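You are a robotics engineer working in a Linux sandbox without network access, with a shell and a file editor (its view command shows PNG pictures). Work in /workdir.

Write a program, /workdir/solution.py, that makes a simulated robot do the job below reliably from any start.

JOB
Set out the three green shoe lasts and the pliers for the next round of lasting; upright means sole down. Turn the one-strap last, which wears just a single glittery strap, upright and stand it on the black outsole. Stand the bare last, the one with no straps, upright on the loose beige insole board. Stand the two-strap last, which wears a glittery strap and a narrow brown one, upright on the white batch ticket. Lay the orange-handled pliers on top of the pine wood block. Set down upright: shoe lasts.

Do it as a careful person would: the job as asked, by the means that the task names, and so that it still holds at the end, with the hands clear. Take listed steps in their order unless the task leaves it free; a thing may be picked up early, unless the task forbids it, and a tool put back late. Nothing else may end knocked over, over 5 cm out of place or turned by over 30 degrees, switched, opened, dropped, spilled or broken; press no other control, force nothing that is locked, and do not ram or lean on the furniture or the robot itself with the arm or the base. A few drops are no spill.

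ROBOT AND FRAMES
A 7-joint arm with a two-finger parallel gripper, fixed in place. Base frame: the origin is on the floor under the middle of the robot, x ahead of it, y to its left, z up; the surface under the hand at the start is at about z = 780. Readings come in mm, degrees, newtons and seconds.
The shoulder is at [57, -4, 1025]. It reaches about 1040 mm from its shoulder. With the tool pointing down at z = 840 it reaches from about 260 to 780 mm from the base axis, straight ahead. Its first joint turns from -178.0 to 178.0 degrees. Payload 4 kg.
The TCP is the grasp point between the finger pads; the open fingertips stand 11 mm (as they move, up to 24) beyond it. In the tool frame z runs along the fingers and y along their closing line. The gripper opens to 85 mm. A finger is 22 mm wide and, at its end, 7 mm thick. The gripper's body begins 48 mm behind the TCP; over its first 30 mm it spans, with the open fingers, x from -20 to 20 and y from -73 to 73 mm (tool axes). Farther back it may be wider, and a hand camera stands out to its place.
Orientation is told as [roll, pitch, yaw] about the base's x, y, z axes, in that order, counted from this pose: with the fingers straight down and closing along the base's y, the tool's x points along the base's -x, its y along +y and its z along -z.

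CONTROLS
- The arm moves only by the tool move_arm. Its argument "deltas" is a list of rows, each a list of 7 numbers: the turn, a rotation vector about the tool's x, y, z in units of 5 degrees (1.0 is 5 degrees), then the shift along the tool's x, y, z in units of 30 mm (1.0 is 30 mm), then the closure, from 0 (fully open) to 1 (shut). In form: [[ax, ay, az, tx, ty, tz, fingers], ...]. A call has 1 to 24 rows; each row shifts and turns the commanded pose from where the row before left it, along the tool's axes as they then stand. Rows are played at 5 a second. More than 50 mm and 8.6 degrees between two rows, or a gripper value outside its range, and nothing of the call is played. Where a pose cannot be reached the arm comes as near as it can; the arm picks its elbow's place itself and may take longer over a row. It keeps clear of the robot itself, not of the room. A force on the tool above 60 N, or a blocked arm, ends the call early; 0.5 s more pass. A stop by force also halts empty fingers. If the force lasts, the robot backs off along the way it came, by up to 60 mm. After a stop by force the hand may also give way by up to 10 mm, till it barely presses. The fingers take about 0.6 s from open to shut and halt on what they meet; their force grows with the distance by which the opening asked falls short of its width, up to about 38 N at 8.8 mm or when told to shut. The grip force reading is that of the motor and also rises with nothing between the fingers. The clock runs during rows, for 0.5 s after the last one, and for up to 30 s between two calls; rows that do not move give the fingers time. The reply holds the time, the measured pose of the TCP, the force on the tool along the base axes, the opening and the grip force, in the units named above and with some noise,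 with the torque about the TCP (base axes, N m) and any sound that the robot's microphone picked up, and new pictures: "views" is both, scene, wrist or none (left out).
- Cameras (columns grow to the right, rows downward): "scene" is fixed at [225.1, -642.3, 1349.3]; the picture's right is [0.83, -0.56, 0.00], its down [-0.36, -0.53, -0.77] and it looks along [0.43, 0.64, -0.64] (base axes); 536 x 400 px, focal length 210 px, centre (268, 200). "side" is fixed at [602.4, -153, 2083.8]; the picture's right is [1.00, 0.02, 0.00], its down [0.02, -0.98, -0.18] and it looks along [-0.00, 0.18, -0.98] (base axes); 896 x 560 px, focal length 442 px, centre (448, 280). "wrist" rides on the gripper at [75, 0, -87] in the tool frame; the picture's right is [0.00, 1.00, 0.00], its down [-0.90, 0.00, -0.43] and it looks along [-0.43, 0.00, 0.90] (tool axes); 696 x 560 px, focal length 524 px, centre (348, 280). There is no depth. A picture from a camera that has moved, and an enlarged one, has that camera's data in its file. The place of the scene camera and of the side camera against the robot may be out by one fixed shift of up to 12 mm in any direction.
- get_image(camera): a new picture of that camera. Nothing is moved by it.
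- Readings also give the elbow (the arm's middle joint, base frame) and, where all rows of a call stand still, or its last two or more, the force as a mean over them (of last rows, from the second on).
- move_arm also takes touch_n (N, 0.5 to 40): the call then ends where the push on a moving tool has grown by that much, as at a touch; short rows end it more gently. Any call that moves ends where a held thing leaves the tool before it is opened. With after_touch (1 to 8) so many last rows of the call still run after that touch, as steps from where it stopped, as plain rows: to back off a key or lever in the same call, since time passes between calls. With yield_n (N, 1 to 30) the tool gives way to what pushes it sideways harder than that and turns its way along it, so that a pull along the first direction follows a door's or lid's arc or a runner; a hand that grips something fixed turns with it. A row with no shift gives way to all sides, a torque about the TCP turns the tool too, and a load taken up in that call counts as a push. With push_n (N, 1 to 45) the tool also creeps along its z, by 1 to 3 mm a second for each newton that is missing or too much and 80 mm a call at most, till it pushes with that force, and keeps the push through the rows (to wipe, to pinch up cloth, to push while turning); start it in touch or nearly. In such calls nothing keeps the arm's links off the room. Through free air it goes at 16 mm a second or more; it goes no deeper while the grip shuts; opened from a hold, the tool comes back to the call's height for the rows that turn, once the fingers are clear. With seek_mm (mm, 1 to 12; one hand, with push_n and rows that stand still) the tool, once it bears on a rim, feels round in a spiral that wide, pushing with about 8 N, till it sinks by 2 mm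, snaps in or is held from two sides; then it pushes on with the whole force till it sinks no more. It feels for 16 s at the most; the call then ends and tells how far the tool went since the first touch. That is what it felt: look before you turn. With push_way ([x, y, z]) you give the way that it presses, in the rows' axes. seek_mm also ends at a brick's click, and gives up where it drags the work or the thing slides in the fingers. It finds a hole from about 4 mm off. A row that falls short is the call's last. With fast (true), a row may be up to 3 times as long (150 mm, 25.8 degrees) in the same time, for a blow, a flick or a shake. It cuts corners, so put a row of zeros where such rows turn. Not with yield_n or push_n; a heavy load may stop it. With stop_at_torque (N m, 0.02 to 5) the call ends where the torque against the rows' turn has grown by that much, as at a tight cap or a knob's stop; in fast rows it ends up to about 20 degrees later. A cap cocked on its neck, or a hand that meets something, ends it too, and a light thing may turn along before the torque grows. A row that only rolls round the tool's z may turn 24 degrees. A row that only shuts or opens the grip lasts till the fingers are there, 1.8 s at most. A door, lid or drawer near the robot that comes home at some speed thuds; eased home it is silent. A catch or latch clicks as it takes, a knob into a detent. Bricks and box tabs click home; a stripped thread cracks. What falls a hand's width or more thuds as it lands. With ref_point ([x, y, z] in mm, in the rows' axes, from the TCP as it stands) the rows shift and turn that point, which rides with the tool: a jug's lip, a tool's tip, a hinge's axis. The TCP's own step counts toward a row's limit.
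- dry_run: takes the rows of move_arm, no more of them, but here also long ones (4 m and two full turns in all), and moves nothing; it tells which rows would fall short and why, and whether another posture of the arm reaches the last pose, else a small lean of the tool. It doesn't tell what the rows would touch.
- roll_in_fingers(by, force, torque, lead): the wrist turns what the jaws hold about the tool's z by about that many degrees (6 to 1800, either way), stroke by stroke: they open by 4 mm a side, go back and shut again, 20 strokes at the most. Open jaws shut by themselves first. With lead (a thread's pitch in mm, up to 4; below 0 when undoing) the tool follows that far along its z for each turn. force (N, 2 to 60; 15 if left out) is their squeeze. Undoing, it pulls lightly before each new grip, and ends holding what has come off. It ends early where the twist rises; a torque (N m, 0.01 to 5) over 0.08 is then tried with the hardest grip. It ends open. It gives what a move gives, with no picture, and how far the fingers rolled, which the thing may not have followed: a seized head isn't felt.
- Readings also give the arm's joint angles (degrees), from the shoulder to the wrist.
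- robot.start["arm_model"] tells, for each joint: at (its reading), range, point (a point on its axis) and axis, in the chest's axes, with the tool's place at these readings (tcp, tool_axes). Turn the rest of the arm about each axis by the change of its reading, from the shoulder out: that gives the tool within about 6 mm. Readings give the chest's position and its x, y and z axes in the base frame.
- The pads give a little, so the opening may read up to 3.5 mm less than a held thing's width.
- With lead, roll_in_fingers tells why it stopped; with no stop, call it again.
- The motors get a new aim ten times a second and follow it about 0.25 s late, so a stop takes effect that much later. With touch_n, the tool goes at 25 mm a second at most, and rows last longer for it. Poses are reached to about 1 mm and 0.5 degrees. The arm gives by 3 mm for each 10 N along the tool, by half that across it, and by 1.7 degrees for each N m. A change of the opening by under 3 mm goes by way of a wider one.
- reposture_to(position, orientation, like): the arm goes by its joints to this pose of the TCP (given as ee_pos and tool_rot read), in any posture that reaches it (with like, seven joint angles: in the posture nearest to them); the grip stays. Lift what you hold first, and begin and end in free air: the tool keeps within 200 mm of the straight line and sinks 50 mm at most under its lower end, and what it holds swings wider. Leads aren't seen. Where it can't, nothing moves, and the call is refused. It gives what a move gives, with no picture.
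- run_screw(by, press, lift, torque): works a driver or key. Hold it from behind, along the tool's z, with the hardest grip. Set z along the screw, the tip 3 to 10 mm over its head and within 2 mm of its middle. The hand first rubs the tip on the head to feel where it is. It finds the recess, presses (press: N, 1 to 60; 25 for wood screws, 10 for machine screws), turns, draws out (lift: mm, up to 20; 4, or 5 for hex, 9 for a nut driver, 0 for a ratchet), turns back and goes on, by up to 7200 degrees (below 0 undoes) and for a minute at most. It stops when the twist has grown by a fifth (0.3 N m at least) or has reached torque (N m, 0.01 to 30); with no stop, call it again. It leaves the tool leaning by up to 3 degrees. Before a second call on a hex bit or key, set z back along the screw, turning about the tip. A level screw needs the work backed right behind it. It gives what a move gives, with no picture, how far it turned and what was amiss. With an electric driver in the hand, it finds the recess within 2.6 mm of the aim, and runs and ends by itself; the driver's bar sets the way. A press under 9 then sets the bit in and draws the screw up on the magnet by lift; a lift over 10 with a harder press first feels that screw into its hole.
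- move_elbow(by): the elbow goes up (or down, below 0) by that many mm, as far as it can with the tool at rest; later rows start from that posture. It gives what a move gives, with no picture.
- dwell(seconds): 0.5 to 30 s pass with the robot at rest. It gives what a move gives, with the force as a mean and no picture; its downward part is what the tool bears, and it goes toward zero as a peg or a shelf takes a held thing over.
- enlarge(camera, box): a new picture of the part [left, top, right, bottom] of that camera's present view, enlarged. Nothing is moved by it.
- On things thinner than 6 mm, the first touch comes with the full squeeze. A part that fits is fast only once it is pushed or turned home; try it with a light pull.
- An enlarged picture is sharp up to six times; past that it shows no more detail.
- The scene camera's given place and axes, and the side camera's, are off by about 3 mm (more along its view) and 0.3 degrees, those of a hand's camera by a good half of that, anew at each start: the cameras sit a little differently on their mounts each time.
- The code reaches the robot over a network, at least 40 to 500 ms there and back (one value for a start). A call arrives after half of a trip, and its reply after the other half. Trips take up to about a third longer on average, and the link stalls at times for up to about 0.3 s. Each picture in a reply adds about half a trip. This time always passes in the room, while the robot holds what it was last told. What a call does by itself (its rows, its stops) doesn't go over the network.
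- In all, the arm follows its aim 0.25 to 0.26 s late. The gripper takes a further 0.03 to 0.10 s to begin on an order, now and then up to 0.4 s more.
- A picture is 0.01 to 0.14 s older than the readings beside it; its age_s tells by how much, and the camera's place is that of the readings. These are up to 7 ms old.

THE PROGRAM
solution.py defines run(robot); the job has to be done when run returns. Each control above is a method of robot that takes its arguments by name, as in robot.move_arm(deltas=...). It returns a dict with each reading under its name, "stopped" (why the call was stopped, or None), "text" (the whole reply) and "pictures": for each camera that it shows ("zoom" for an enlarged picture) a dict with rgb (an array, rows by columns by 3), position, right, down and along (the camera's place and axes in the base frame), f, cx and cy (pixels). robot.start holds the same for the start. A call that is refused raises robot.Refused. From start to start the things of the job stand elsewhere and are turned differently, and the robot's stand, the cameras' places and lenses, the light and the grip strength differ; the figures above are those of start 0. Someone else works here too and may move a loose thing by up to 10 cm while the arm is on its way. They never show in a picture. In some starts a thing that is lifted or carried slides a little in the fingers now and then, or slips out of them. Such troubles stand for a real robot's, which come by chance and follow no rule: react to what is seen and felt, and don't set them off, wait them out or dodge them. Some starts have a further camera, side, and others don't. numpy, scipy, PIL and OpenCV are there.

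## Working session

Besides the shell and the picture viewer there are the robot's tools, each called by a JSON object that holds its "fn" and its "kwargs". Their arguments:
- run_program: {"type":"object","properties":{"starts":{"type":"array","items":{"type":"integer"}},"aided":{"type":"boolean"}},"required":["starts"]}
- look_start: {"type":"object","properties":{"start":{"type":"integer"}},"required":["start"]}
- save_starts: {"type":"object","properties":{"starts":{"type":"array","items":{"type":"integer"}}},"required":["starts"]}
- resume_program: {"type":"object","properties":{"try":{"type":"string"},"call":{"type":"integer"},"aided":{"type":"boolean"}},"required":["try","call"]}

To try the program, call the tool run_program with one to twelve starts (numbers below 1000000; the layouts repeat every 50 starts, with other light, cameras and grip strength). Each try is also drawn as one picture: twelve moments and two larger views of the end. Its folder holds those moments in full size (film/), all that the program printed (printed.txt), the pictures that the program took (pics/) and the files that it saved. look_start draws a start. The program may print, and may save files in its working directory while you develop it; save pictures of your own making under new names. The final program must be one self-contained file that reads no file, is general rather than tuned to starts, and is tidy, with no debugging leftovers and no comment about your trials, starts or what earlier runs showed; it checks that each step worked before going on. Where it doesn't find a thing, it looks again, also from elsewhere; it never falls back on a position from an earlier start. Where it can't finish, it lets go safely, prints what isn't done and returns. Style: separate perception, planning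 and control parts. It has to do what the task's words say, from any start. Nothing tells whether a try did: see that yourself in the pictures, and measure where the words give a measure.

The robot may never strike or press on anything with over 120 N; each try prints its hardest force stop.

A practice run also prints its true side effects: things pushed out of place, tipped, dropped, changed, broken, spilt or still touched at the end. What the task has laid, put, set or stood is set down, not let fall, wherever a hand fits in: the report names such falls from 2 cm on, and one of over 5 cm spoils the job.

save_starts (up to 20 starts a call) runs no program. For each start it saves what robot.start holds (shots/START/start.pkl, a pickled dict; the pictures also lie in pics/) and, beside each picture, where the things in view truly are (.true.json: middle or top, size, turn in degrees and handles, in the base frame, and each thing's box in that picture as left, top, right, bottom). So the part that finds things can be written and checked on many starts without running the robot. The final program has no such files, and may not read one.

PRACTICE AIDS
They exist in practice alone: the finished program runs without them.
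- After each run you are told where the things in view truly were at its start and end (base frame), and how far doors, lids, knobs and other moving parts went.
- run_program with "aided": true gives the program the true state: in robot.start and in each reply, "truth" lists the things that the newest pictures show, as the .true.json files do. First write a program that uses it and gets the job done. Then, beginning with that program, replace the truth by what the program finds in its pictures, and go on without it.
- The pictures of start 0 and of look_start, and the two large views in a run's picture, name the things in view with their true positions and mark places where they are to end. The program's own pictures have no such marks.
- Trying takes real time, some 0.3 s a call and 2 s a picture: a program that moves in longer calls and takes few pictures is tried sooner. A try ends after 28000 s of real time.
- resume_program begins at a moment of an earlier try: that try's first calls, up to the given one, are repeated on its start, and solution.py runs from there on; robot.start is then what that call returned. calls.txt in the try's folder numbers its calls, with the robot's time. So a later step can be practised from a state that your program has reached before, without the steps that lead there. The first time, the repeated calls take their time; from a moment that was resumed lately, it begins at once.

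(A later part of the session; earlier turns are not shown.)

View /workdir/tmp/m.png

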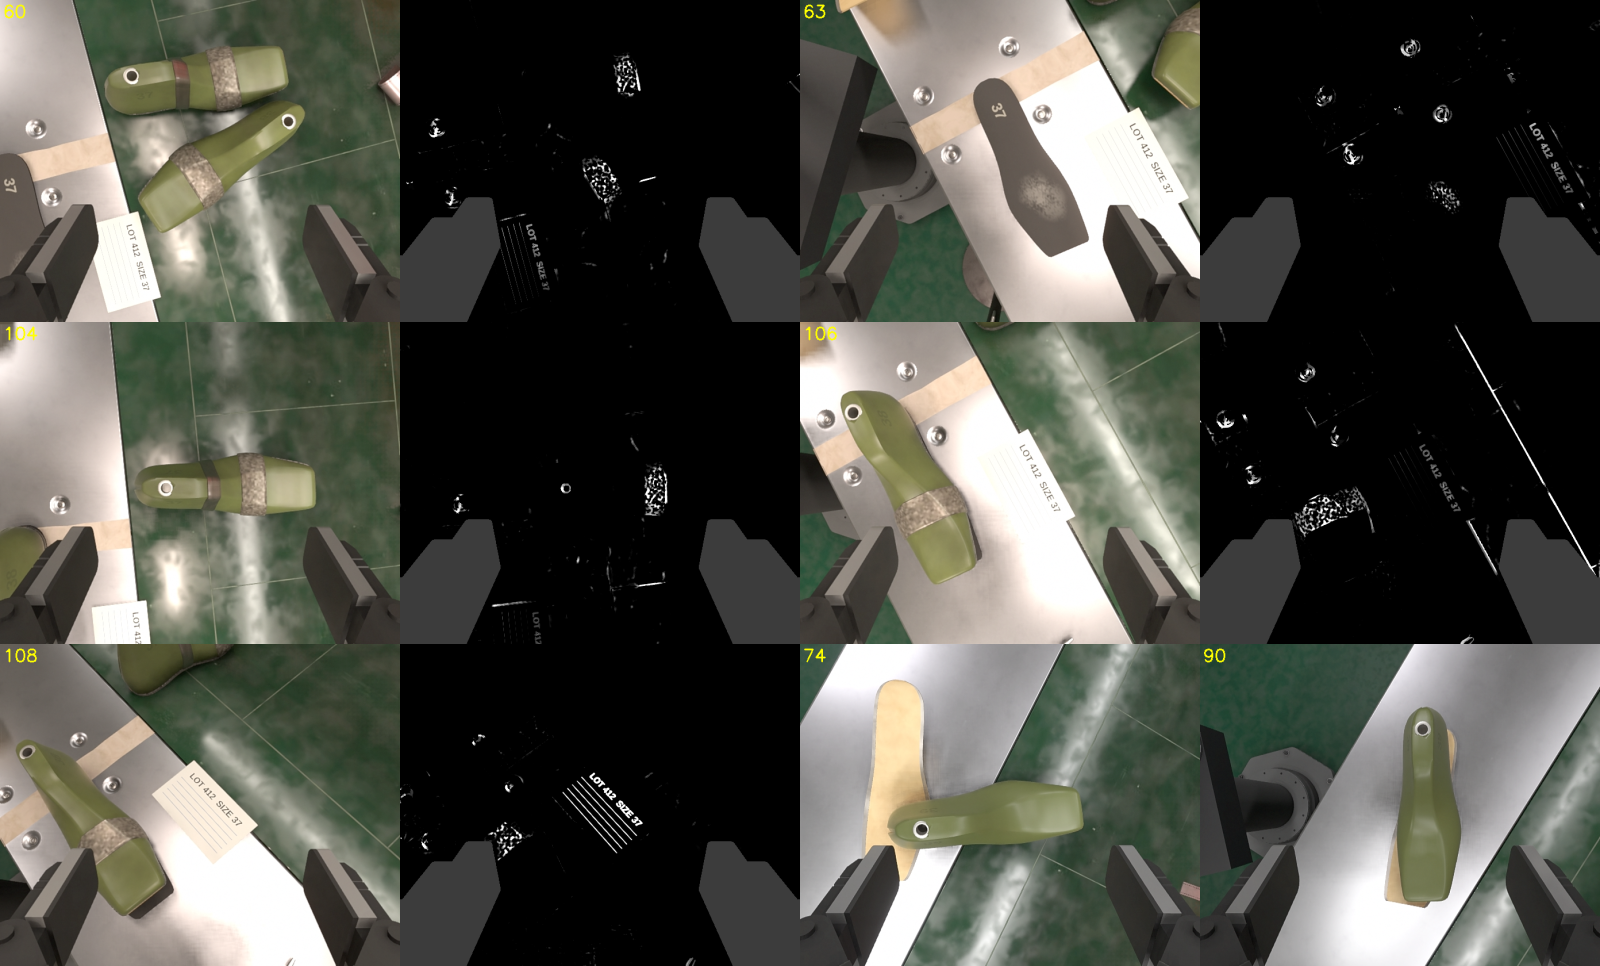

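```bash
cd /workdir && ls && wc -l parts/*.py && cat solution.py && cat mk.sh && cat py
```

```text
__pycache__
an.sh
bare.npy
core.py
data.py
dev.py
devarm.py
devlib.py
ed.py
exp_last.py
exp_pliers.py
fitlast.py
kin.py
lg.sh
lib_dev.py
mk.sh
parts
pics
pics.py
py
rollx.py
runs
scanlib.py
shots
solution.py
start0
tmp
wrap.py
  104 parts/a_geometry.py
  167 parts/b_shapes.py
  247 parts/c_perception.py
  445 parts/d_plan.py
  104 parts/e_arm.py
  154 parts/f_lookout.py
  199 parts/g_job.py
 1420 total
import sys; sys.path.insert(0,'/workdir')
from wrap import run
cat /workdir/parts/*.py > /workdir/core.py
#!/bin/sh
sh /workdir/mk.sh; cd /workdir; PYTHONPATH=/workdir:$PYTHONPATH exec python "$@"
```

```bash
cd /workdir && cat parts/g_job.py
```

```text
# ----------------------------------------------------------------------------
# The job
# ----------------------------------------------------------------------------

ATTEMPTS = 10


class Job:
    """Sets the things out one after the other, and looks after each move whether it has worked."""

    def __init__(self, robot):
        self.arm = Arm(robot)
        self.planner = Planner(self.arm.kinematics)
        self.lookout = Lookout(self.arm, self.planner)
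        self.things = self.lookout.things
        self.doubted = None
        self.tried = {shape: [] for shape in TARGETS}
        self.dropped = set()

    def run(self):
        self.lookout.survey([*TARGETS, *TARGETS.values(), STAPLER])
        undone = {}
        for _ in range(3):
            moves, undone = 0, {}
            for shape in TARGETS:
                try:
                    moves += self.set_out(shape)
                except (Unfinished, self.arm.robot.Refused) as reason:
                    undone[shape] = reason
                    self.let_go()
            if not moves:
                break
        self.arm.line(self.arm.kinematics.raised(self.arm.aim, 30), rest=2)
        for shape, reason in undone.items():
            print(f"Not done: the {shape.name} on the {TARGETS[shape].name}, as {reason}.")
        if not undone:
            print("Done: the three lasts and the pliers are set out.")

    def set_out(self, shape):
        """Works on one thing till it is seen on its target; tells how many moves that took."""
        target = TARGETS[shape]
        for moves in range(ATTEMPTS):
            if target not in self.things:
                self.lookout.locate(target)
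            view = self.lookout.locate(shape)
            if is_on_target(shape, self.things) and shape not in self.dropped:
                if not self.lookout.has_strayed(view, target) or is_on_target(shape, self.things):
                    return moves
            if is_upright(self.things[shape]):
                self.move(shape)
            else:
                self.stand_up(shape)
        raise Unfinished("it would not stay there")

    def approach(self, shape, hover, posture):
        """Goes to where a grip begins and looks again; tells whether the thing is still where the plan has it."""
        if not self.arm.travel(hover, posture):
            return False
        doubted, self.doubted = self.doubted, self.things[shape]
        confirmed = doubted is not None and max(difference(doubted, self.things[shape])) < 4
        if self.lookout.still_there(shape) or confirmed:
            self.doubted = None
        return self.doubted is None

    def reach_in(self, back, tool, gap, allowance):
        """Goes in to a grip gently; backs out if the hand meets something earlier than allowed."""
        arm, hover = self.arm, self.arm.aim
        if gap < FULL_GAP:
            arm.set_gap(gap)
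        arm.line(back, 10, touch_n=5)
        if difference(arm.pose, back)[0] < 5:
            arm.line(tool, 8, touch_n=5, rest=1)
        if difference(arm.pose, tool)[0] < allowance:
            return True
        self.back_out(hover)
        return False

    def back_out(self, hover):
        arm, back = self.arm, self.planner.backed(self.arm.aim)
        arm.follow(between(arm.aim, back, 15) + between(back, hover))
        arm.set_gap(FULL_GAP)

    def stand_up(self, shape):
        """Rolls a lying last onto its sole."""
        arm = self.arm
        plan = self.planner.roll(shape, self.things)
        if plan is None:
            return self.nudge(shape)
        if not self.approach(shape, plan.hover, plan.posture):
            return
        if not self.reach_in(plan.grip @ shift(z=-70), plan.grip, 60, allowance=5):
            return
        arm.set_gap(0, rest=3)
        if not 20 < arm.gap < 46:
            arm.set_gap(60)
            return self.back_out(plan.hover)
        if arm.follow(between(arm.aim, plan.path[0], 4) + plan.path[1:], rest=2):
            self.things[shape] = plan.end
        gap = arm.gap
        arm.follow([shift(z=-3 * k) @ arm.aim for k in (1, 2, 3, 4) for _ in range(3)],
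                   [gap + 9 * k for k in (1, 2, 3, 4) for _ in range(3)], rest=2)
        offset = shift(*(arm.aim[:3, 3] - plan.path[-1][:3, 3])) @ shift(z=6)
        arm.follow([offset @ pose for pose in plan.away])
        arm.set_gap(FULL_GAP)

    def nudge(self, shape):
        """Swings a lying last round on the bench, so that its toe comes within reach."""
        plan = self.planner.nudge(shape, self.things)
        if plan is None:
            raise Unfinished("its toe cannot be reached to turn it")
        if not self.approach(shape, plan.hover, plan.posture):
            return
        if self.reach_in(self.planner.backed(plan.path[0]), plan.path[0], 0, allowance=5):
            if self.arm.follow(plan.path, touch_n=15):
                self.things[shape] = plan.end
            self.back_out(self.planner.hover(self.arm.aim))

    def move(self, shape):
        """Takes a standing thing to its target, or to a stopover on the way there."""
        arm, target = self.arm, TARGETS[shape]
        if Room({shape: self.things[shape]}).for_thing(target, [self.things[target]]) > 15:
            self.lookout.locate(target)
        plan = self.planner.next_move(shape, self.things, self.tried[shape])
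        if plan is None:
            raise Unfinished("no grip reaches both places")
        if not self.approach(shape, plan.hover, plan.posture):
            return
        self.tried[shape].append(plan.grip)
        if not self.grasp(shape, plan):
            return
        tool, start = arm.aim, self.things[shape]
        short, held = inverse(start @ plan.grip.pose) @ tool, inverse(tool) @ start
        path = [pose @ short for pose in plan.path]
        arrived = self.carry(path)
        if arrived and shape is PLIERS and len(self.tried[shape]) < 3:  # unlike a last, they leave their target in sight
            self.things[shape] = arm.pose @ held
            arrived = not self.lookout.has_strayed(self.lookout.view(), target)
        if not arrived and self.holding():
            reached = np.argmin([sum(difference(pose, arm.pose)) for pose in path])
            self.carry([arm.aim] + [pose for pose in path[reached::-1] if pose[2, 3] > tool[2, 3] + 25])
        self.dropped.add(shape)
        if self.holding() and self.set_down(plan.grip.open_gap, tool[2, 3] - 12):
            self.dropped.remove(shape)
        on_block = shape is PLIERS and arm.pose[2, 3] > BENCH_Z + 40 and shape not in self.dropped
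        self.things[shape] = levelled(arm.pose @ held, BENCH_Z + 35 * on_block)
        self.withdraw()

    def grasp(self, shape, plan):
        """Closes the fingers on a standing thing; tells whether they hold as much as they should."""
        tool, slender = self.things[shape] @ plan.grip.pose, shape is PLIERS
        if not self.reach_in(self.planner.backed(tool), tool, plan.grip.open_gap, allowance=5 if slender else 10):
            return False
        self.arm.set_gap(0, rest=3)
        if abs(self.arm.gap - plan.grip.held_gap) < (5 if slender else 9):
            return True
        self.arm.set_gap(plan.grip.open_gap)
        self.back_out(plan.hover)
        return False

    def carry(self, path):
        """Follows a path in short stretches, higher if the thing slides down; tells whether the thing got there."""
        arm, gap = self.arm, self.arm.gap
        for first in range(0, len(path), 6):
            sag = shift(z=1.5 * (gap - arm.gap) if gap - arm.gap > 4 else 0)
            stretch = path[first:first + 6]
            if all(arm.kinematics.reach(sag @ pose) > 4 for pose in stretch):
                stretch = [sag @ pose for pose in stretch]
            if not arm.follow(stretch) or not self.holding():
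                return False
        return True

    def holding(self):
        return self.arm.closure > 0.9 and self.arm.gap > 7

    def set_down(self, gap, lowest):
        """Lowers what the hand holds till it bears on something, and opens slowly; tells whether it held till then."""
        arm = self.arm
        arm.line(shift(z=min(0, lowest - arm.aim[2, 3])) @ arm.aim, 2.5, touch_n=7)
        held = self.holding()
        arm.follow([arm.aim] * 5, np.linspace(arm.gap + 4, gap, 5), rest=1)
        return held

    def withdraw(self):
        arm = self.arm
        if arm.closure > 0.9:
            arm.set_gap(FULL_GAP)
        self.back_out(self.planner.hover(arm.aim))

    def let_go(self):
        """Puts down whatever is in the hand and clears it."""
        if self.holding():
            self.set_down(FULL_GAP, self.arm.pose[2, 3] - hand_height([self.arm.pose], self.arm.gap) + 2)
            self.withdraw()


def run(robot):
    Job(robot).run()
```

```bash
cd /workdir && cat parts/f_lookout.py
```

```text
class Unfinished(Exception):
    """A step of the job cannot be done."""


# Camera places for looking the bench over: radius, height, outward slant and azimuths.
SURVEYS = [(510, 1340, 13, range(-66, 100, 27)), (640, 1230, 24, range(-76, 100, 22)), (480, 1230, 0, range(-70, 106, 35))]
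# Close looks at one thing: distance and sideways slant.
CLOSE_LOOKS = [(390, 0), (400, 20), (400, -20), (520, 0)]
# Agreement between shape and picture that is fair, and one that leaves no doubt.
FAIR = {"olive": .7, "tan": .8, "black": .62, "ink": .45, "orange": .5, "yellow": .45}
SURE = {"olive": .83, "tan": .9, "black": .88, "ink": .55, "orange": .68, "yellow": .45}


class Lookout:
    """Takes the camera round and keeps the poses of the things up to date."""

    def __init__(self, arm, planner):
        self.arm, self.planner = arm, planner
        self.things, self.tints = {}, []

    def view(self):
        return View(self.arm.picture(), self.arm.gap, self.tints)

    def view_from(self, viewpoint):
        if viewpoint:
            self.arm.travel(*viewpoint)
        return self.view()

    def close_view(self, point, look=CLOSE_LOOKS[0]):
        return self.view_from(self.planner.close_viewpoint(point, *look))

    def covering(self, shape):
        """The known things that may hide part of a shape."""
        top = top_of(shape, self.things.get(shape, on_bench(0, 0, 0)))
        hidden = {other: pose for other, pose in without(self.things, shape).items()
                  if other in LASTS or top_of(other, pose) > top + 5}
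        if shape is PLIERS and BLOCK in self.things:  # in the shade, they look like its handles
            hidden[BLOCK_SIDES] = self.things[BLOCK]
        return hidden

    def survey(self, wanted):
        """Looks the bench over, from other places again if need be, till the wanted things are found."""
        for radius, height, slant, azimuths in SURVEYS:
            if self.arm.joints[0] > 10:
                azimuths = azimuths[::-1]
            views = [self.view_from(self.planner.viewpoint(azimuth, radius, height, slant)) for azimuth in azimuths]
            for group in (LASTS, [STAPLER], [BLOCK, INSOLE], [PLIERS], [OUTSOLE], [TICKET]):
                self.identify([shape for shape in group if shape in wanted and shape not in self.things], views)
            if all(shape in self.things or shape is STAPLER for shape in wanted):
                return

    def identify(self, shapes, views):
        """Gives each of these like shapes its best fit; a doubtful one has to bear a closer look."""
        fits = [fit for shape in shapes for view in views for fit in view.search(shape, self.covering(shape))]
        looked = []
        for fit in sorted(fits, key=quality, reverse=True):
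            shape, point = fit.shape, middle_of(fit.shape, fit.pose)
            taken = [middle_of(other, self.things[other]) for other in self.things if other.colour == shape.colour]
            if shape in self.things or any(np.linalg.norm(point - place) < 50 for place in taken + looked):
                continue
            sure = quality(fit) >= SURE[shape.colour]
            if not sure and (shape is STAPLER or len(looked) > 3 or quality(fit) < FAIR[shape.colour] / 3):
                continue
            if not sure or shape in LASTS:  # from afar, one last is easily taken for another
                view = self.close_view(point)
                closer = [found for other in shapes if other not in self.things
                          for found in self.search(view, other, [point]) if quality(found) >= FAIR[shape.colour]]
                if not sure and not closer:
                    looked.append(point)
                    continue
                fit = max(closer, key=quality, default=fit)
            self.things[fit.shape] = fit.pose

    def best_fit(self, view, shape, reach=260):
        """The best fit where the thing was last; unless that leaves no doubt, the best one within reach of there."""
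        pose, hidden = self.things[shape], self.covering(shape)
        local, point = view.refine(shape, pose, hidden), middle_of(shape, pose)
        if local.agreement >= SURE[shape.colour] and local.seen > 0.4 and difference(local.pose, pose)[0] < 10:
            return local
        spots = [point] + [spot for spot in view.spots(shape, hidden) if 60 < np.linalg.norm(spot - point) < reach]
        fits = [fit for fit in self.search(view, shape, spots) if np.linalg.norm(middle_of(shape, fit.pose) - point) < reach]
        if shape is not PLIERS or self.is_borne(local.pose):
            fits.append(local)
        return max(fits, key=lambda fit: quality(fit) + 0.02 * (fit is local), default=local._replace(agreement=0))

    def search(self, view, shape, spots):
        """Fits of a thing round the given spots; the pliers may lie on the block, and may have come open."""
        hidden = self.covering(shape)
        if shape is not PLIERS:
            return view.search(shape, hidden, spots)
        fits = []
        for form in [PLIERS, *PLIERS.other_forms]:
            found = view.search(form, hidden, spots)
            if BLOCK in self.things:
                found += view.search(form, without(hidden, BLOCK), spots, level=35)
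            fits += [fit._replace(shape=PLIERS) for fit in found if self.is_borne(fit.pose)]
            if any(quality(fit) >= SURE["orange"] for fit in fits):
                break
        return fits

    def is_borne(self, pliers):
        """Whether the pliers' height goes with their place: up on the block, or beside it on the bench."""
        over = BLOCK in self.things and (np.abs((inverse(self.things[BLOCK]) @ pliers)[:2, 3]) < [75, 40]).all()
        return over == (pliers[2, 3] > BENCH_Z + 20)

    def follow_bystanders(self, view, subject):
        """Takes over the new places of other things in full view that have clearly moved."""
        for shape, pose in without(self.things, subject, STAPLER).items():
            if view.refine(shape, pose, self.covering(shape)).seen > 0.9:
                fit = self.best_fit(view, shape, reach=140)
                distance, angle = difference(fit.pose, pose)
                if fit.agreement >= SURE[shape.colour] and fit.seen > 0.8 and (distance > 8 or angle > 5):
                    self.things[shape] = fit.pose

    def has_strayed(self, view, target):
        """Whether a target that should be under its thing shows beside it; if so, its new place is taken over."""
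        pose, hidden = self.things[target], self.covering(target)
        fits = view.search(target, hidden, [middle_of(target, pose)])
        fits += [view.refine(target, pose @ shift(x, y), hidden) for x, y in product((0, -35, 35), repeat=2)]
        clear = max((FAIR[target.colour] + SURE[target.colour]) / 2, view.judge(target, pose, hidden).agreement + 0.2)
        fit = max((fit for fit in fits if fit.seen > 0.15 and fit.agreement > clear), key=quality, default=None)
        strayed = fit is not None and np.linalg.norm(middle_of(target, fit.pose) - middle_of(target, pose)) > 12
        if strayed:
            self.things[target] = fit.pose
        return strayed

    def still_there(self, shape):
        """Whether a look from where the hand is bears out the known pose of a thing."""
        pose = self.things[shape]
        view, hidden = self.view(), self.covering(shape)
        fit = max((view.refine(form, pose, hidden) for form in [shape, *shape.other_forms]), key=quality)
        along, across, _ = np.abs((middle_of(shape, fit.pose) - middle_of(shape, pose)) @ turn_z(heading(pose))[:3, :3])
        return fit.agreement > 0.8 * FAIR[shape.colour] and along < 10 and across < 6 and difference(pose, fit.pose)[1] < 5

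    def locate(self, shape):
        """Measures a thing from close by; looks from other sides, and then all over, if it doesn't show clearly."""
        for _ in range(2):
            if shape not in self.things:
                self.survey([shape])
            faint = []
            for look in CLOSE_LOOKS if shape in self.things else []:
                view = self.close_view(middle_of(shape, self.things[shape]), look)
                fit = self.best_fit(view, shape)
                if fit.agreement < 0.7 * FAIR[shape.colour] or fit.seen < (0.55 if shape is PLIERS else 0.4):
                    continue
                if fit.agreement >= FAIR[shape.colour] or any(max(difference(fit.pose, pose)) < 4 for pose in faint):
                    self.things[shape] = fit.pose
                    self.follow_bystanders(view, shape)
                    return view
                faint.append(fit.pose)
            self.things.pop(shape, None)
        raise Unfinished(f"the {shape.name} cannot be found")
```

```bash
cd /workdir && cat parts/d_plan.py
```

```text
# ----------------------------------------------------------------------------
# Planning: reach, room for the hand, grips and paths
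# ----------------------------------------------------------------------------

# The arm's weight as three lumps, at elbow, wrist and fingers (kg), and the moment that the shoulder can bear (kg m).
ARM_MASSES, SHOULDER_MOMENT = np.array([2.07, 2.23, 1.25]), 3.88


class Kinematics:
    """The arm as it stands with its elbow straight above the line from shoulder to wrist."""

    def __init__(self, start):
        model = start["arm_model"]
        chest, axes = np.array(start["chest position"]), np.array(start["chest axes"])
        joints = chest + np.array(model["point"]) @ axes
        self.shoulder = np.append(joints[0, :2], joints[1, 2])
        self.upper_arm = np.linalg.norm(joints[3] - joints[1])
        self.forearm = np.linalg.norm(joints[5] - joints[3])
        self.hand = np.linalg.norm(chest + np.array(model["tcp"]) @ axes - joints[5])
        self.limits = np.array(model["range"], float)

    def pose(self, q):
        return (shift(*self.shoulder) @ turn_z(q[0]) @ turn_y(q[1]) @ shift(z=self.upper_arm)
                @ turn_y(q[3]) @ shift(z=self.forearm) @ turn_z(-q[4]) @ turn_y(q[5])
                @ turn_z(180 - q[6]) @ shift(z=self.hand))

    def elbow(self, q):
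        return apply(shift(*self.shoulder) @ turn_z(q[0]) @ turn_y(q[1]), [0, 0, self.upper_arm])

    def postures(self, pose):
        """Both sets of joint angles for a tool pose, or none where it is out of reach."""
        x, y, z = pose[:3, 3] - self.hand * pose[:3, 2] - self.shoulder
        a, b = self.upper_arm, self.forearm
        cosine = (x * x + y * y + z * z - a * a - b * b) / (2 * a * b)
        if abs(cosine) >= 1:
            return []
        elbow = np.arccos(cosine)
        rise = np.arctan2(np.hypot(x, y), z) - np.arctan2(b * np.sin(elbow), a + b * cosine)
        q1, q2, q4 = np.degrees([np.arctan2(y, x), rise, elbow])
        m = (turn_z(q1) @ turn_y(q2 + q4)).T[:3, :3] @ pose[:3, :3]
        q5, q6, q7 = np.degrees([-np.arctan2(m[1, 2], m[0, 2]), np.arccos(np.clip(m[2, 2], -1, 1)),
                                 np.pi - np.arctan2(m[2, 1], -m[2, 0])])
        return [np.array([q1, q2, 0, q4, wrap(q5 + flip), sign * q6, wrap(q7 + flip)])
                for flip, sign in ((0, 1), (180, -1))]

    def slack(self, q):
        """Degrees left to the nearest joint limit; a nearly straight elbow counts as one."""
        return min((q - self.limits[:, 0]).min(), (self.limits[:, 1] - q).min(), q[3] - 8)

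    def posture(self, pose):
        """The usable posture with the least twisted forearm, or None."""
        usable = [q for q in self.postures(pose) if self.slack(q) > 4]
        return min(usable, key=lambda q: abs(q[4]), default=None)

    def track(self, poses, q):
        """The least slack along a path begun in posture q; below zero where the arm cannot follow."""
        slack, leap = np.inf, 50
        for pose in poses:
            nearest = min(self.postures(pose), key=lambda other: np.abs(other - q).max(), default=None)
            if nearest is None:
                return -1
            if abs(nearest[5]) < 20:  # with a straight wrist, the two rolls can stand in for each other
                slack, leap = min(slack, nearest[3] - 8), 100
                continue
            if np.abs(nearest - q).max() > leap:
                return -1
            q, slack, leap = nearest, min(slack, self.slack(nearest)), 50
        return slack

    def best_start(self, poses):
        """The posture in which to begin a path, and the slack that it leaves."""
        options = [(self.track(poses, q), q) for q in self.postures(poses[0])]
        return max(options, key=lambda option: min(option[0], 20) - abs(option[1][4]) / 30, default=(-1, None))

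    def reach(self, pose):
        return max(map(self.slack, self.postures(pose)), default=-1)

    def spare_moment(self, pose, mass):
        """How much more the shoulder could bear, in kg m, with a thing of this mass in the fingers."""
        points = [self.elbow(self.postures(pose)[0]), apply(pose, [0, 0, -self.hand]), apply(pose, [0, 0, 25])]
        levers = np.linalg.norm((points - self.shoulder)[:, :2], axis=1) / 1000
        return SHOULDER_MOMENT - levers @ (ARM_MASSES + [0, 0, mass])

    def raised(self, pose, height):
        """A tool pose this much higher, drawn in toward the robot as far as the reach asks for."""
        inward = -np.append(pose[:2, 3], 0) / np.hypot(*pose[:2, 3])
        options = [shift(*(inward * way + [0, 0, height])) @ pose for way in range(0, 90, 10)]
        return next((option for option in options if self.reach(option) > 14), options[0])

    def swing(self, q_from, q_to):
        """Tool poses along the straight way in joint space, close enough together for rows."""
        count = int(np.ceil(np.abs(q_to - q_from).max() / 4)) + 1
        return [self.pose(q_from + (q_to - q_from) * k / count) for k in range(1, count + 1)]


class Room:
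    """The things that stand about, for measuring how near the hand or a carried thing comes to them."""

    def __init__(self, things):
        self.points = np.vstack([apply(pose, shape.points) for shape, pose in things.items()] + [[[0, 0, 0]]])
        self.tree = cKDTree(self.points)

    def for_hand(self, poses, gap, first_box=0):
        boxes, least = hand_boxes(gap)[first_box:], 100.0
        for pose in poses:
            local = apply(inverse(pose), self.points)
            local = local[(np.abs(local[:, :2]) < 150).all(1) & (local[:, 2] < 80)][:, None]
            outside = np.maximum(np.maximum(boxes[:, 0:6:2] - local, local - boxes[:, 1:6:2]), 0)
            least = np.min(np.linalg.norm(outside, axis=2) - boxes[:, 6], initial=least)
        return least

    def for_thing(self, shape, poses):
        points = np.vstack([apply(pose, shape.points[::2]) for pose in poses])
        return min(100.0, self.tree.query(points, distance_upper_bound=100)[0].min())


def hand_height(poses, gap, first_box=0):
    """How far the hand stays above the bench."""
    boxes, rows = hand_boxes(gap)[first_box:], np.array(poses)[:, None, 2]
    lowest = np.minimum(rows[..., :3] * boxes[:, 0:6:2], rows[..., :3] * boxes[:, 1:6:2]).sum(2)
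    return (lowest + rows[..., 3] - boxes[:, 6]).min() - BENCH_Z


def without(things, *shapes):
    return {shape: pose for shape, pose in things.items() if shape not in shapes}


def shortfall(value, enough, least):
    """A cost that is nothing at `enough`, grows below it, and rules a plan out below `least`."""
    return np.inf if value < least else 10 * max(0, (enough - value) / (enough - least)) ** 2


def cheapest(options, complete):
    """Completes (cost, ...) options in their order, till none of the rest can beat the best plan."""
    best_cost, best = np.inf, None
    for cost, *option in sorted(options, key=lambda entry: entry[0]):
        if cost >= best_cost - 0.5:
            break
        cost, plan = complete(cost, *option)
        if cost < best_cost:
            best_cost, best = cost, plan
    return best


def cylinder_path(a, b, winding=0):
    """Poses from a to b round the robot's axis; `winding` adds whole turns of the heading."""
    (r0, az0), (r1, az1) = ((np.hypot(*pose[:2, 3]), bearing(pose[:, 3])) for pose in (a, b))
    turn = wrap(heading(b @ inverse(a)) - (az1 - az0)) + 360 * winding + az1 - az0
    count = int(max(np.hypot(r1 - r0, np.radians(az1 - az0) * max(r0, r1)) / 30, abs(turn) / 7)) + 1
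    path, rest = [], rotvec_between(turn_z(turn) @ a, b)
    for share in np.linspace(0, 1, count + 1)[1:]:
        pose = turn_z(turn * share) @ a @ spin(rest * share)
        pose[:3, 3] = apply(turn_z(az0 + (az1 - az0) * share),
                            [r0 + (r1 - r0) * share, 0, a[2, 3] + (b[2, 3] - a[2, 3]) * share])
        path.append(pose)
    return path


Grip = namedtuple("Grip", "pose open_gap held_gap")
Transfer = namedtuple("Transfer", "cost grip hover posture path goal")
Roll = namedtuple("Roll", "hover posture grip path away end")
Nudge = namedtuple("Nudge", "hover posture path end")

PLIERS_BALANCE = -13.0
# Grips on a last by the hand's lean toward the toe: where along the last the pads end, how low, and the cost.
# The flanks taper upward and widen toward the ball, so the pads go as low as the palm allows, and behind the waist.
LAST_GRIPS = [(-52, -41, 53, 4.5), (-45, -41, 49, 3), (-35, -39, 44, 2), (-25, -34, 40, 2), (-15, -29, 38, 2),
              (0, -29, 35, 3), (12, -23, 30, .7), (20, -20, 26, 0), (30, -18, 22, .2), (40, -19, 20, 1), (48, -19, 22, 3)]
POOR_PLAN = 14
MASSES = {ONE_STRAP: .52, BARE: .52, TWO_STRAP: .52, PLIERS: .3}


def leaning(lean, side, flip):
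    return turn_x(side) @ turn_y(lean) @ turn_z(flip) @ TOOL_DOWN


def pad_corner(orientation, gap):
    """The way from the TCP to where the pads reach lowest: the middle of their ends, or a corner if they lean."""
    return apply(orientation, [-11 * np.clip(orientation[2, 0] / 0.25, -1, 1), 0, fingertip(gap)])


def grips(shape):
    """Grips across a standing thing at its balance point, in its own frame, each with its cost."""
    if shape is PLIERS:
        # The pads' rear edges pinch the two shanks, just ahead of the sleeves; they hold only if they lean that way.
        for lean, flip in product((0, 8, 16, 24, 32, 40), (0, 180)):
            turn = turn_z(-3) @ leaning(lean, 0, flip)
            corner = apply(turn, [11 * np.sign(turn[0, 0]), 0, fingertip(38)])
            pose = shift(*([PLIERS_BALANCE - max(0, lean - 24) / 8, 2, 0.5] - corner)) @ turn
            yield (lean / 22) ** 3, Grip(pose, 76, 38.5)
        return
    for (lean, along, low, cost), side, flip in product(LAST_GRIPS, (0, -7, 7, -14, 14, -20, 20), (0, 180)):
        gap = np.interp(low, [20, 53], [72, 52]) - 2 * (shape is not BARE)
        turn = leaning(lean, side, flip)
        pose = shift(*([along, 0, low + 2 * (shape is not BARE)] - pad_corner(turn, gap))) @ turn
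        yield cost + (side / 7) ** 2 * (1 if lean > 0 else 4) + 0.5 * (flip == 0), Grip(pose, 85, gap)


def goals(shape, things):
    """Poses in which a thing stands where the job wants it, each with its cost."""
    target = things[TARGETS[shape]]
    if shape is ONE_STRAP:
        return [(0, target @ shift(z=4))]
    if shape is BARE:
        return [(0, target @ shift(z=3))]
    options = []
    for yaw in range(0, 360, 15):
        across = abs(np.sin(np.radians(yaw)))
        if shape is PLIERS:
            # Brought down handles first, they pivot in the pinch till they lie flat; that lets the hand reach farther.
            for along, pitch in product((0, -28, 28), (0, 10, 20, 30)):
                goal = (target @ shift(along) @ turn_z(yaw) @ shift(PLIERS_BALANCE / 3, 0, 41) @ turn_y(pitch)
                        @ shift(-PLIERS_BALANCE, 0, -6))
                options.append((3 * across + abs(along) / 20 + (pitch / 16) ** 2, goal))
        else:
            goal = target @ turn_z(yaw) @ shift(np.interp(across, [0.5, 0.9], [12, -4]), 0, 2)
            if across < 0.3 or on_known_bench(apply(goal, [[-100, 0, 0]]), things):
                options.append((6 * across, goal))
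    return options


def on_known_bench(points, things):
    """Whether the points lie between things that stand on the bench, or on the robot's far side of them."""
    marks = np.array([pose[:2, 3] for pose in things.values()])
    marks = np.vstack([marks, marks * (1 + 200 / np.linalg.norm(marks, axis=1, keepdims=True))])
    edges = ConvexHull(marks).equations
    return (np.asarray(points)[:, :2] @ edges[:, :2].T + edges[:, 2]).max() < 10


class Planner:
    """Chooses views, grips and paths that are within reach and leave room."""

    def __init__(self, kinematics):
        self.kinematics = kinematics

    def viewpoint(self, azimuth, radius, height, slant, sideways=0):
        """The tool pose and posture that put the camera at a place, looking down and outward; None if out of reach."""
        pose = (turn_z(azimuth) @ shift(radius, 0, height) @ turn_y(-slant) @ turn_x(sideways) @ TOOL_DOWN
                @ turn_z(180) @ inverse(CAMERA_IN_TOOL))
        posture = self.kinematics.posture(pose)
        return None if posture is None or posture[3] < 25 else (pose, posture)

    def close_viewpoint(self, point, distance, sideways):
        """The steepest view of a point that is within reach, from straight on or so many degrees to the side."""
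        azimuth, radius = bearing(point), np.hypot(*point[:2])
        for slant in range(0, 50, 5):
            place = apply(shift(radius, 0, point[2]) @ turn_y(-slant) @ turn_x(sideways), [0, 0, distance])
            found = self.viewpoint(azimuth + bearing(place), np.hypot(*place[:2]), place[2], slant - 5, sideways)
            if found:
                return found
        return None

    def strain(self, shape, poses):
        """A cost for carrying a thing so far out that the arm sags."""
        return 4 * shortfall(min(self.kinematics.spare_moment(pose, MASSES[shape]) for pose in poses), 0.1, -0.3)

    def slide(self, shape, held, tool, room, gap):
        """How a gripped thing is slid before it is lifted, if it is overhung or too far out; with the cost."""
        def complete(cost, x, y):
            slid = shift(x, y, 4) @ tool
            way = between(tool, slid, 8)
            if self.kinematics.reach(slid) < 4:
                return np.inf, None
            if len(way) > 1:
                cost += shortfall(min(room.for_thing(shape, [pose @ held for pose in way]), room.for_hand(way, gap)), 15, 2)
            cost += shortfall(room.for_thing(shape, [shift(z=z) @ slid @ held for z in (15, 35, 55)]), 14, 0)
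            return cost + self.strain(shape, [slid]), (cost, way)

        asides = [(1 + way / 40, *apply(turn_z(angle), [way, 0, 0])[:2]) for way in (35, 70) for angle in range(0, 360, 45)]
        return cheapest([(0, 0, 0)] + asides, complete) or (np.inf, None)

    def carry(self, shape, held, tool, goal, room, gap):
        """The lowest roomy path of the tool up, across and to a little above the goal; with its cost and posture."""
        end, best = goal @ inverse(held), (np.inf, None, None)
        hanging = max(0, goal[2, 3] - apply(goal, shape.corners)[:, 2].min())
        for height, winding in product((45, 75, 110, 150), (0, -1, 1)):
            cost = height / 100 + abs(winding)
            if cost >= best[0]:
                continue
            top = end[2, 3] + height + hanging
            first, above = shift(z=12) @ tool, shift(z=20 + 0.7 * hanging) @ end
            up, down = (self.kinematics.raised(pose, top - pose[2, 3]) for pose in (first, end))
            across = cylinder_path(up, down, winding)
            path = between(tool, first, 6) + between(first, up) + across + between(down, above)
            slack, posture = self.kinematics.best_start([tool] + path + [end])
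            cost += shortfall(slack, 14, 3)
            if cost < best[0]:
                way = across[:-1] or across
                cost += self.strain(shape, path[::2] + [end])
                cost += shortfall(min(room.for_thing(shape, [pose @ held for pose in way]),
                                      room.for_hand(way[::2], gap) + 10), 50, 12)
                best = min(best, (cost, path, posture), key=lambda entry: entry[0])
        return best

    def next_move(self, shape, things, tried):
        """The transfer that takes a standing thing to its goal, or to a stopover if that allows far better grips."""
        direct = self.transfer(shape, things, goals(shape, things), tried)
        if direct and direct.cost < POOR_PLAN:
            return direct
        return self.stopover(shape, things, tried, direct.cost - 4 if direct else np.inf) or direct

    def transfer(self, shape, things, places, tried):
        """The best grip for taking a standing thing to one of the places; grips that were tried count as worse."""
        start, room, itself = things[shape], Room(without(things, shape)), Room({shape: np.eye(4)})
        slides = {}

        def station(pose, grip):
            tool = pose @ grip.pose
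            cost = shortfall(self.kinematics.reach(tool), 16, 4)
            if cost < np.inf:
                cost += shortfall(self.kinematics.reach(self.backed(tool)), 10, 4)
                cost += shortfall(room.for_hand([tool, tool @ shift(z=-40), tool @ shift(z=-80)], grip.open_gap, 2), 15, 2)
            return cost

        def complete(cost, grip, goal):
            cost += station(goal, grip)
            if cost == np.inf:
                return cost, None
            tool, held = start @ grip.pose, inverse(grip.pose)
            if id(grip) not in slides:
                slides[id(grip)] = self.slide(shape, held, tool, room, grip.held_gap)
            extra, slide = slides[id(grip)]
            if slide is None:
                return np.inf, None
            more, path, posture = self.carry(shape, held, slide[-1], goal, room, grip.held_gap)
            back, hover = self.backed(tool), self.hover(tool)
            way_out = slide[::-1] + [tool] + between(tool, back) + between(back, hover)
            if posture is None or self.kinematics.track(way_out, posture) < 4:
                return np.inf, None
            posture = min(self.kinematics.postures(hover), key=lambda q: np.abs(q - posture).max())
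            cost += extra + more
            return cost, Transfer(cost, grip, hover, posture, slide + path, goal)

        picks = [(cost + station(start, grip) + 2 * sum(difference(grip.pose, other.pose)[1] < 9 for other in tried), grip)
                 for cost, grip in grips(shape) if itself.for_hand([grip.pose], grip.held_gap, 8) > 2
                 and hand_height([start @ grip.pose], grip.open_gap, 2) > 5]
        crowd = Room(without(things, shape, TARGETS[shape]))
        waiting = Room({PLIERS: things[PLIERS]} if PLIERS in things and shape is not PLIERS else {})
        places = [(cost + shortfall(crowd.for_thing(shape, [shift(z=z) @ goal for z in (0, 25, 50)]), 20, 0.5)
                   + shortfall(waiting.for_thing(shape, [shift(z=z) @ goal for z in (0, -20, -40)]), 50, 0), goal)
                  for cost, goal in places]
        return cheapest([(a + b, grip, goal) for (a, grip), (b, goal) in product(picks, places)], complete)

    def stopover(self, shape, things, tried, limit):
        """A transfer to a free place from which the thing can be taken on to its goal, both at a cost below the limit."""
        start, room, places = things[shape], Room(without(things, shape)), []
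        for radius, azimuth, yaw in product((540, 620, 700, 760), range(-90, 111, 6), range(0, 360, 30)):
            pose = turn_z(azimuth) @ on_bench(radius, 0, yaw)
            way = min(difference(pose, other)[0] for other in (start, things[TARGETS[shape]]))
            if way < 420 and on_known_bench(apply(pose, [[-90, 0, 0], [45, 0, 0]]), things):
                gap = room.tree.query(apply(pose, shape.corners))[0].min()
                if gap > 25:
                    places.append((way / 150 + difference(pose, start)[1] / 120 + shortfall(gap, 60, 15), pose))
        for cost, pose in sorted(places, key=lambda place: place[0])[:60]:
            first = self.transfer(shape, things, [(0, pose)], tried)
            if first and first.cost < limit:
                second = self.transfer(shape, {**things, shape: pose}, goals(shape, things), [])
                if second and second.cost < limit:
                    return first
        return None

    def backed(self, tool):
        """The hand drawn back from a grip: along its fingers, or upward where the reach asks for that."""
        upward = tool[2, :3] * [1, 0, 1]
        options = [tool @ shift(z=-70), tool @ shift(*(70 * upward / np.linalg.norm(upward)))]
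        return max(options, key=lambda pose: min(10, self.kinematics.reach(pose)))

    def hover(self, tool):
        """Where the hand waits before it goes in along its fingers."""
        return self.kinematics.raised(tool @ shift(z=-100), max(0, BENCH_Z + 150 - apply(tool, [0, 0, -100])[2]))

    def roll(self, shape, things):
        """Takes a lying last by its toe, makes room for it and rolls it onto its sole, with its heel on the bench."""
        start, room = things[shape], Room(without(things, shape))
        side = -np.sign(start[2, 1])
        rolling = rolling_poses(shape, side)
        frame = start @ inverse(shape.stances[1 if side > 0 else 2])
        heel = apply(rolling[0], [-95, 0, 30])

        def complete(cost, slant, swing, pull):
            grip = (shift(*(shape.toe + [2, -22 * side, -1])) @ turn_y(-24) @ turn_z(-side * slant)
                    @ turn_y(-90) @ turn_z(-90 * side))
            swung = [frame @ turn_about(heel, angle) for angle in np.linspace(0, swing, abs(swing) // 4 + 1)]
            pulled = [swung[-1] @ shift(x) for x in range(15, pull + 1, 15)]
            moved = [f @ rolling[0] for f in swung + pulled] + [(swung + pulled)[-1] @ pose for pose in rolling[1:]]
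            end = moved.pop()
            tool, path = start @ grip, [pose @ grip for pose in moved]
            before = tool @ shift(z=-70)
            back = -path[-1][:3, 2] * [1, 1, 0]
            out = shift(*(75 * back / np.linalg.norm(back))) @ path[-1]
            away = between(path[-1], out) + between(out, self.kinematics.raised(out, 130))
            hover = self.kinematics.raised(before, 50)
            slack, posture = self.kinematics.best_start([hover, before, tool] + path + away)
            cost += shortfall(slack, 14, 3) + shortfall(hand_height([tool] + path, 60), 6, 0)
            if cost < np.inf and on_known_bench(apply(end, [[-100, 0, 0], [45, 0, 0]]), things):
                cost += shortfall(room.for_thing(shape, moved[::2] + [end]), 22, 2)
                cost += shortfall(room.for_hand([hover, before, tool] + path[::2] + away[:4], 60), 22, 2)
                return cost, Roll(hover, posture, tool, path, away, end)
            return np.inf, None

        return cheapest([(abs(slant - 48) / 6 + abs(swing) / 12 + pull / 40, slant, swing, pull)
                         for slant, swing, pull in product((48, 38, 58), range(-72, 73, 12), range(0, 151, 30))], complete)

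    def nudge(self, shape, things):
        """Pushes one end of a lying last aside with the shut fingers, so that its toe comes round toward the robot."""
        start, room, itself = things[shape], Room(without(things, shape)), Room({shape: things[shape]})
        azimuth = bearing(middle_of(shape, start))
        wanted = wrap(azimuth + 180 + 12 * np.sign(start[2, 1]) - heading(start))

        def complete(cost, swing, end, lean, roll):
            spot, pivot = apply(start, [[95 * end, 0, 38], [-15 * end, 0, 38]])
            turn = turn_z(azimuth) @ turn_y(-lean) @ TOOL_DOWN @ turn_z(roll)
            aside = apply(turn_z(heading(start)), [0, -end * np.sign(swing), 0])
            tools = (shift(*(spot + way * aside)[:2], BENCH_Z + 18) @ turn @ shift(z=-fingertip(0))
                     for way in range(25, 100, 5))
            tool = next((tool for tool in tools if itself.for_hand([tool, tool @ shift(z=-35)], 0) > 9), None)
            if tool is None or itself.for_hand([tool], 0, 6) < 18:
                return np.inf, None
            turns = [turn_about(pivot, angle) for angle in np.linspace(0, swing, abs(swing) // 3 + 1)]
            path, moved = [step @ tool for step in turns], [step @ start for step in turns]
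            whole = [self.hover(tool), self.backed(tool), *path, self.backed(path[-1]), self.hover(path[-1])]
            slack, posture = self.kinematics.best_start(whole)
            cost += shortfall(slack, 14, 3) + shortfall(hand_height(path, 0), 8, 3)
            if cost == np.inf or not on_known_bench(apply(moved[-1], [[-100, 0, 0], [45, 0, 0]]), things):
                return np.inf, None
            cost += shortfall(min(room.for_thing(shape, moved[1::2]), room.for_hand(whole[::2], 0)), 30, 8)
            return cost, Nudge(whole[0], posture, path, moved[-1])

        swings = [swing for swing in (-60, -45, -30, -15, 15, 30, 45, 60) if abs(wanted - swing) < abs(wanted) - 8]
        return cheapest([(abs(wanted - swing) / 12 + (end < 0) + lean / 30, swing, end, lean, roll)
                         for swing, end, lean, roll in product(swings, (1, -1), (0, 15, 30, 45), (180, 135, 225, 90, 270))],
                        complete)


def rolling_poses(shape, side):
    """A last with its forepart just off the bench, from lying to nearly upright, and then standing; its heel rolls."""
    rear = shape.corners[shape.corners[:, 0] < -50]
    poses = [shape.stances[1 if side > 0 else 2]]
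    for angle, lift in [(LYING_TILT, 10), *((angle, 10) for angle in range(100, 19, -5)), (0, 0)]:
        pose = resting(shape.corners, -side * angle, lift)
        contact = rear[np.argmin(apply(pose, rear)[:, 2] + apply(poses[-1], rear)[:, 2])]
        poses.append(shift(*(apply(poses[-1], contact) - apply(pose, contact))[:2]) @ pose)
    return poses[1:]
```

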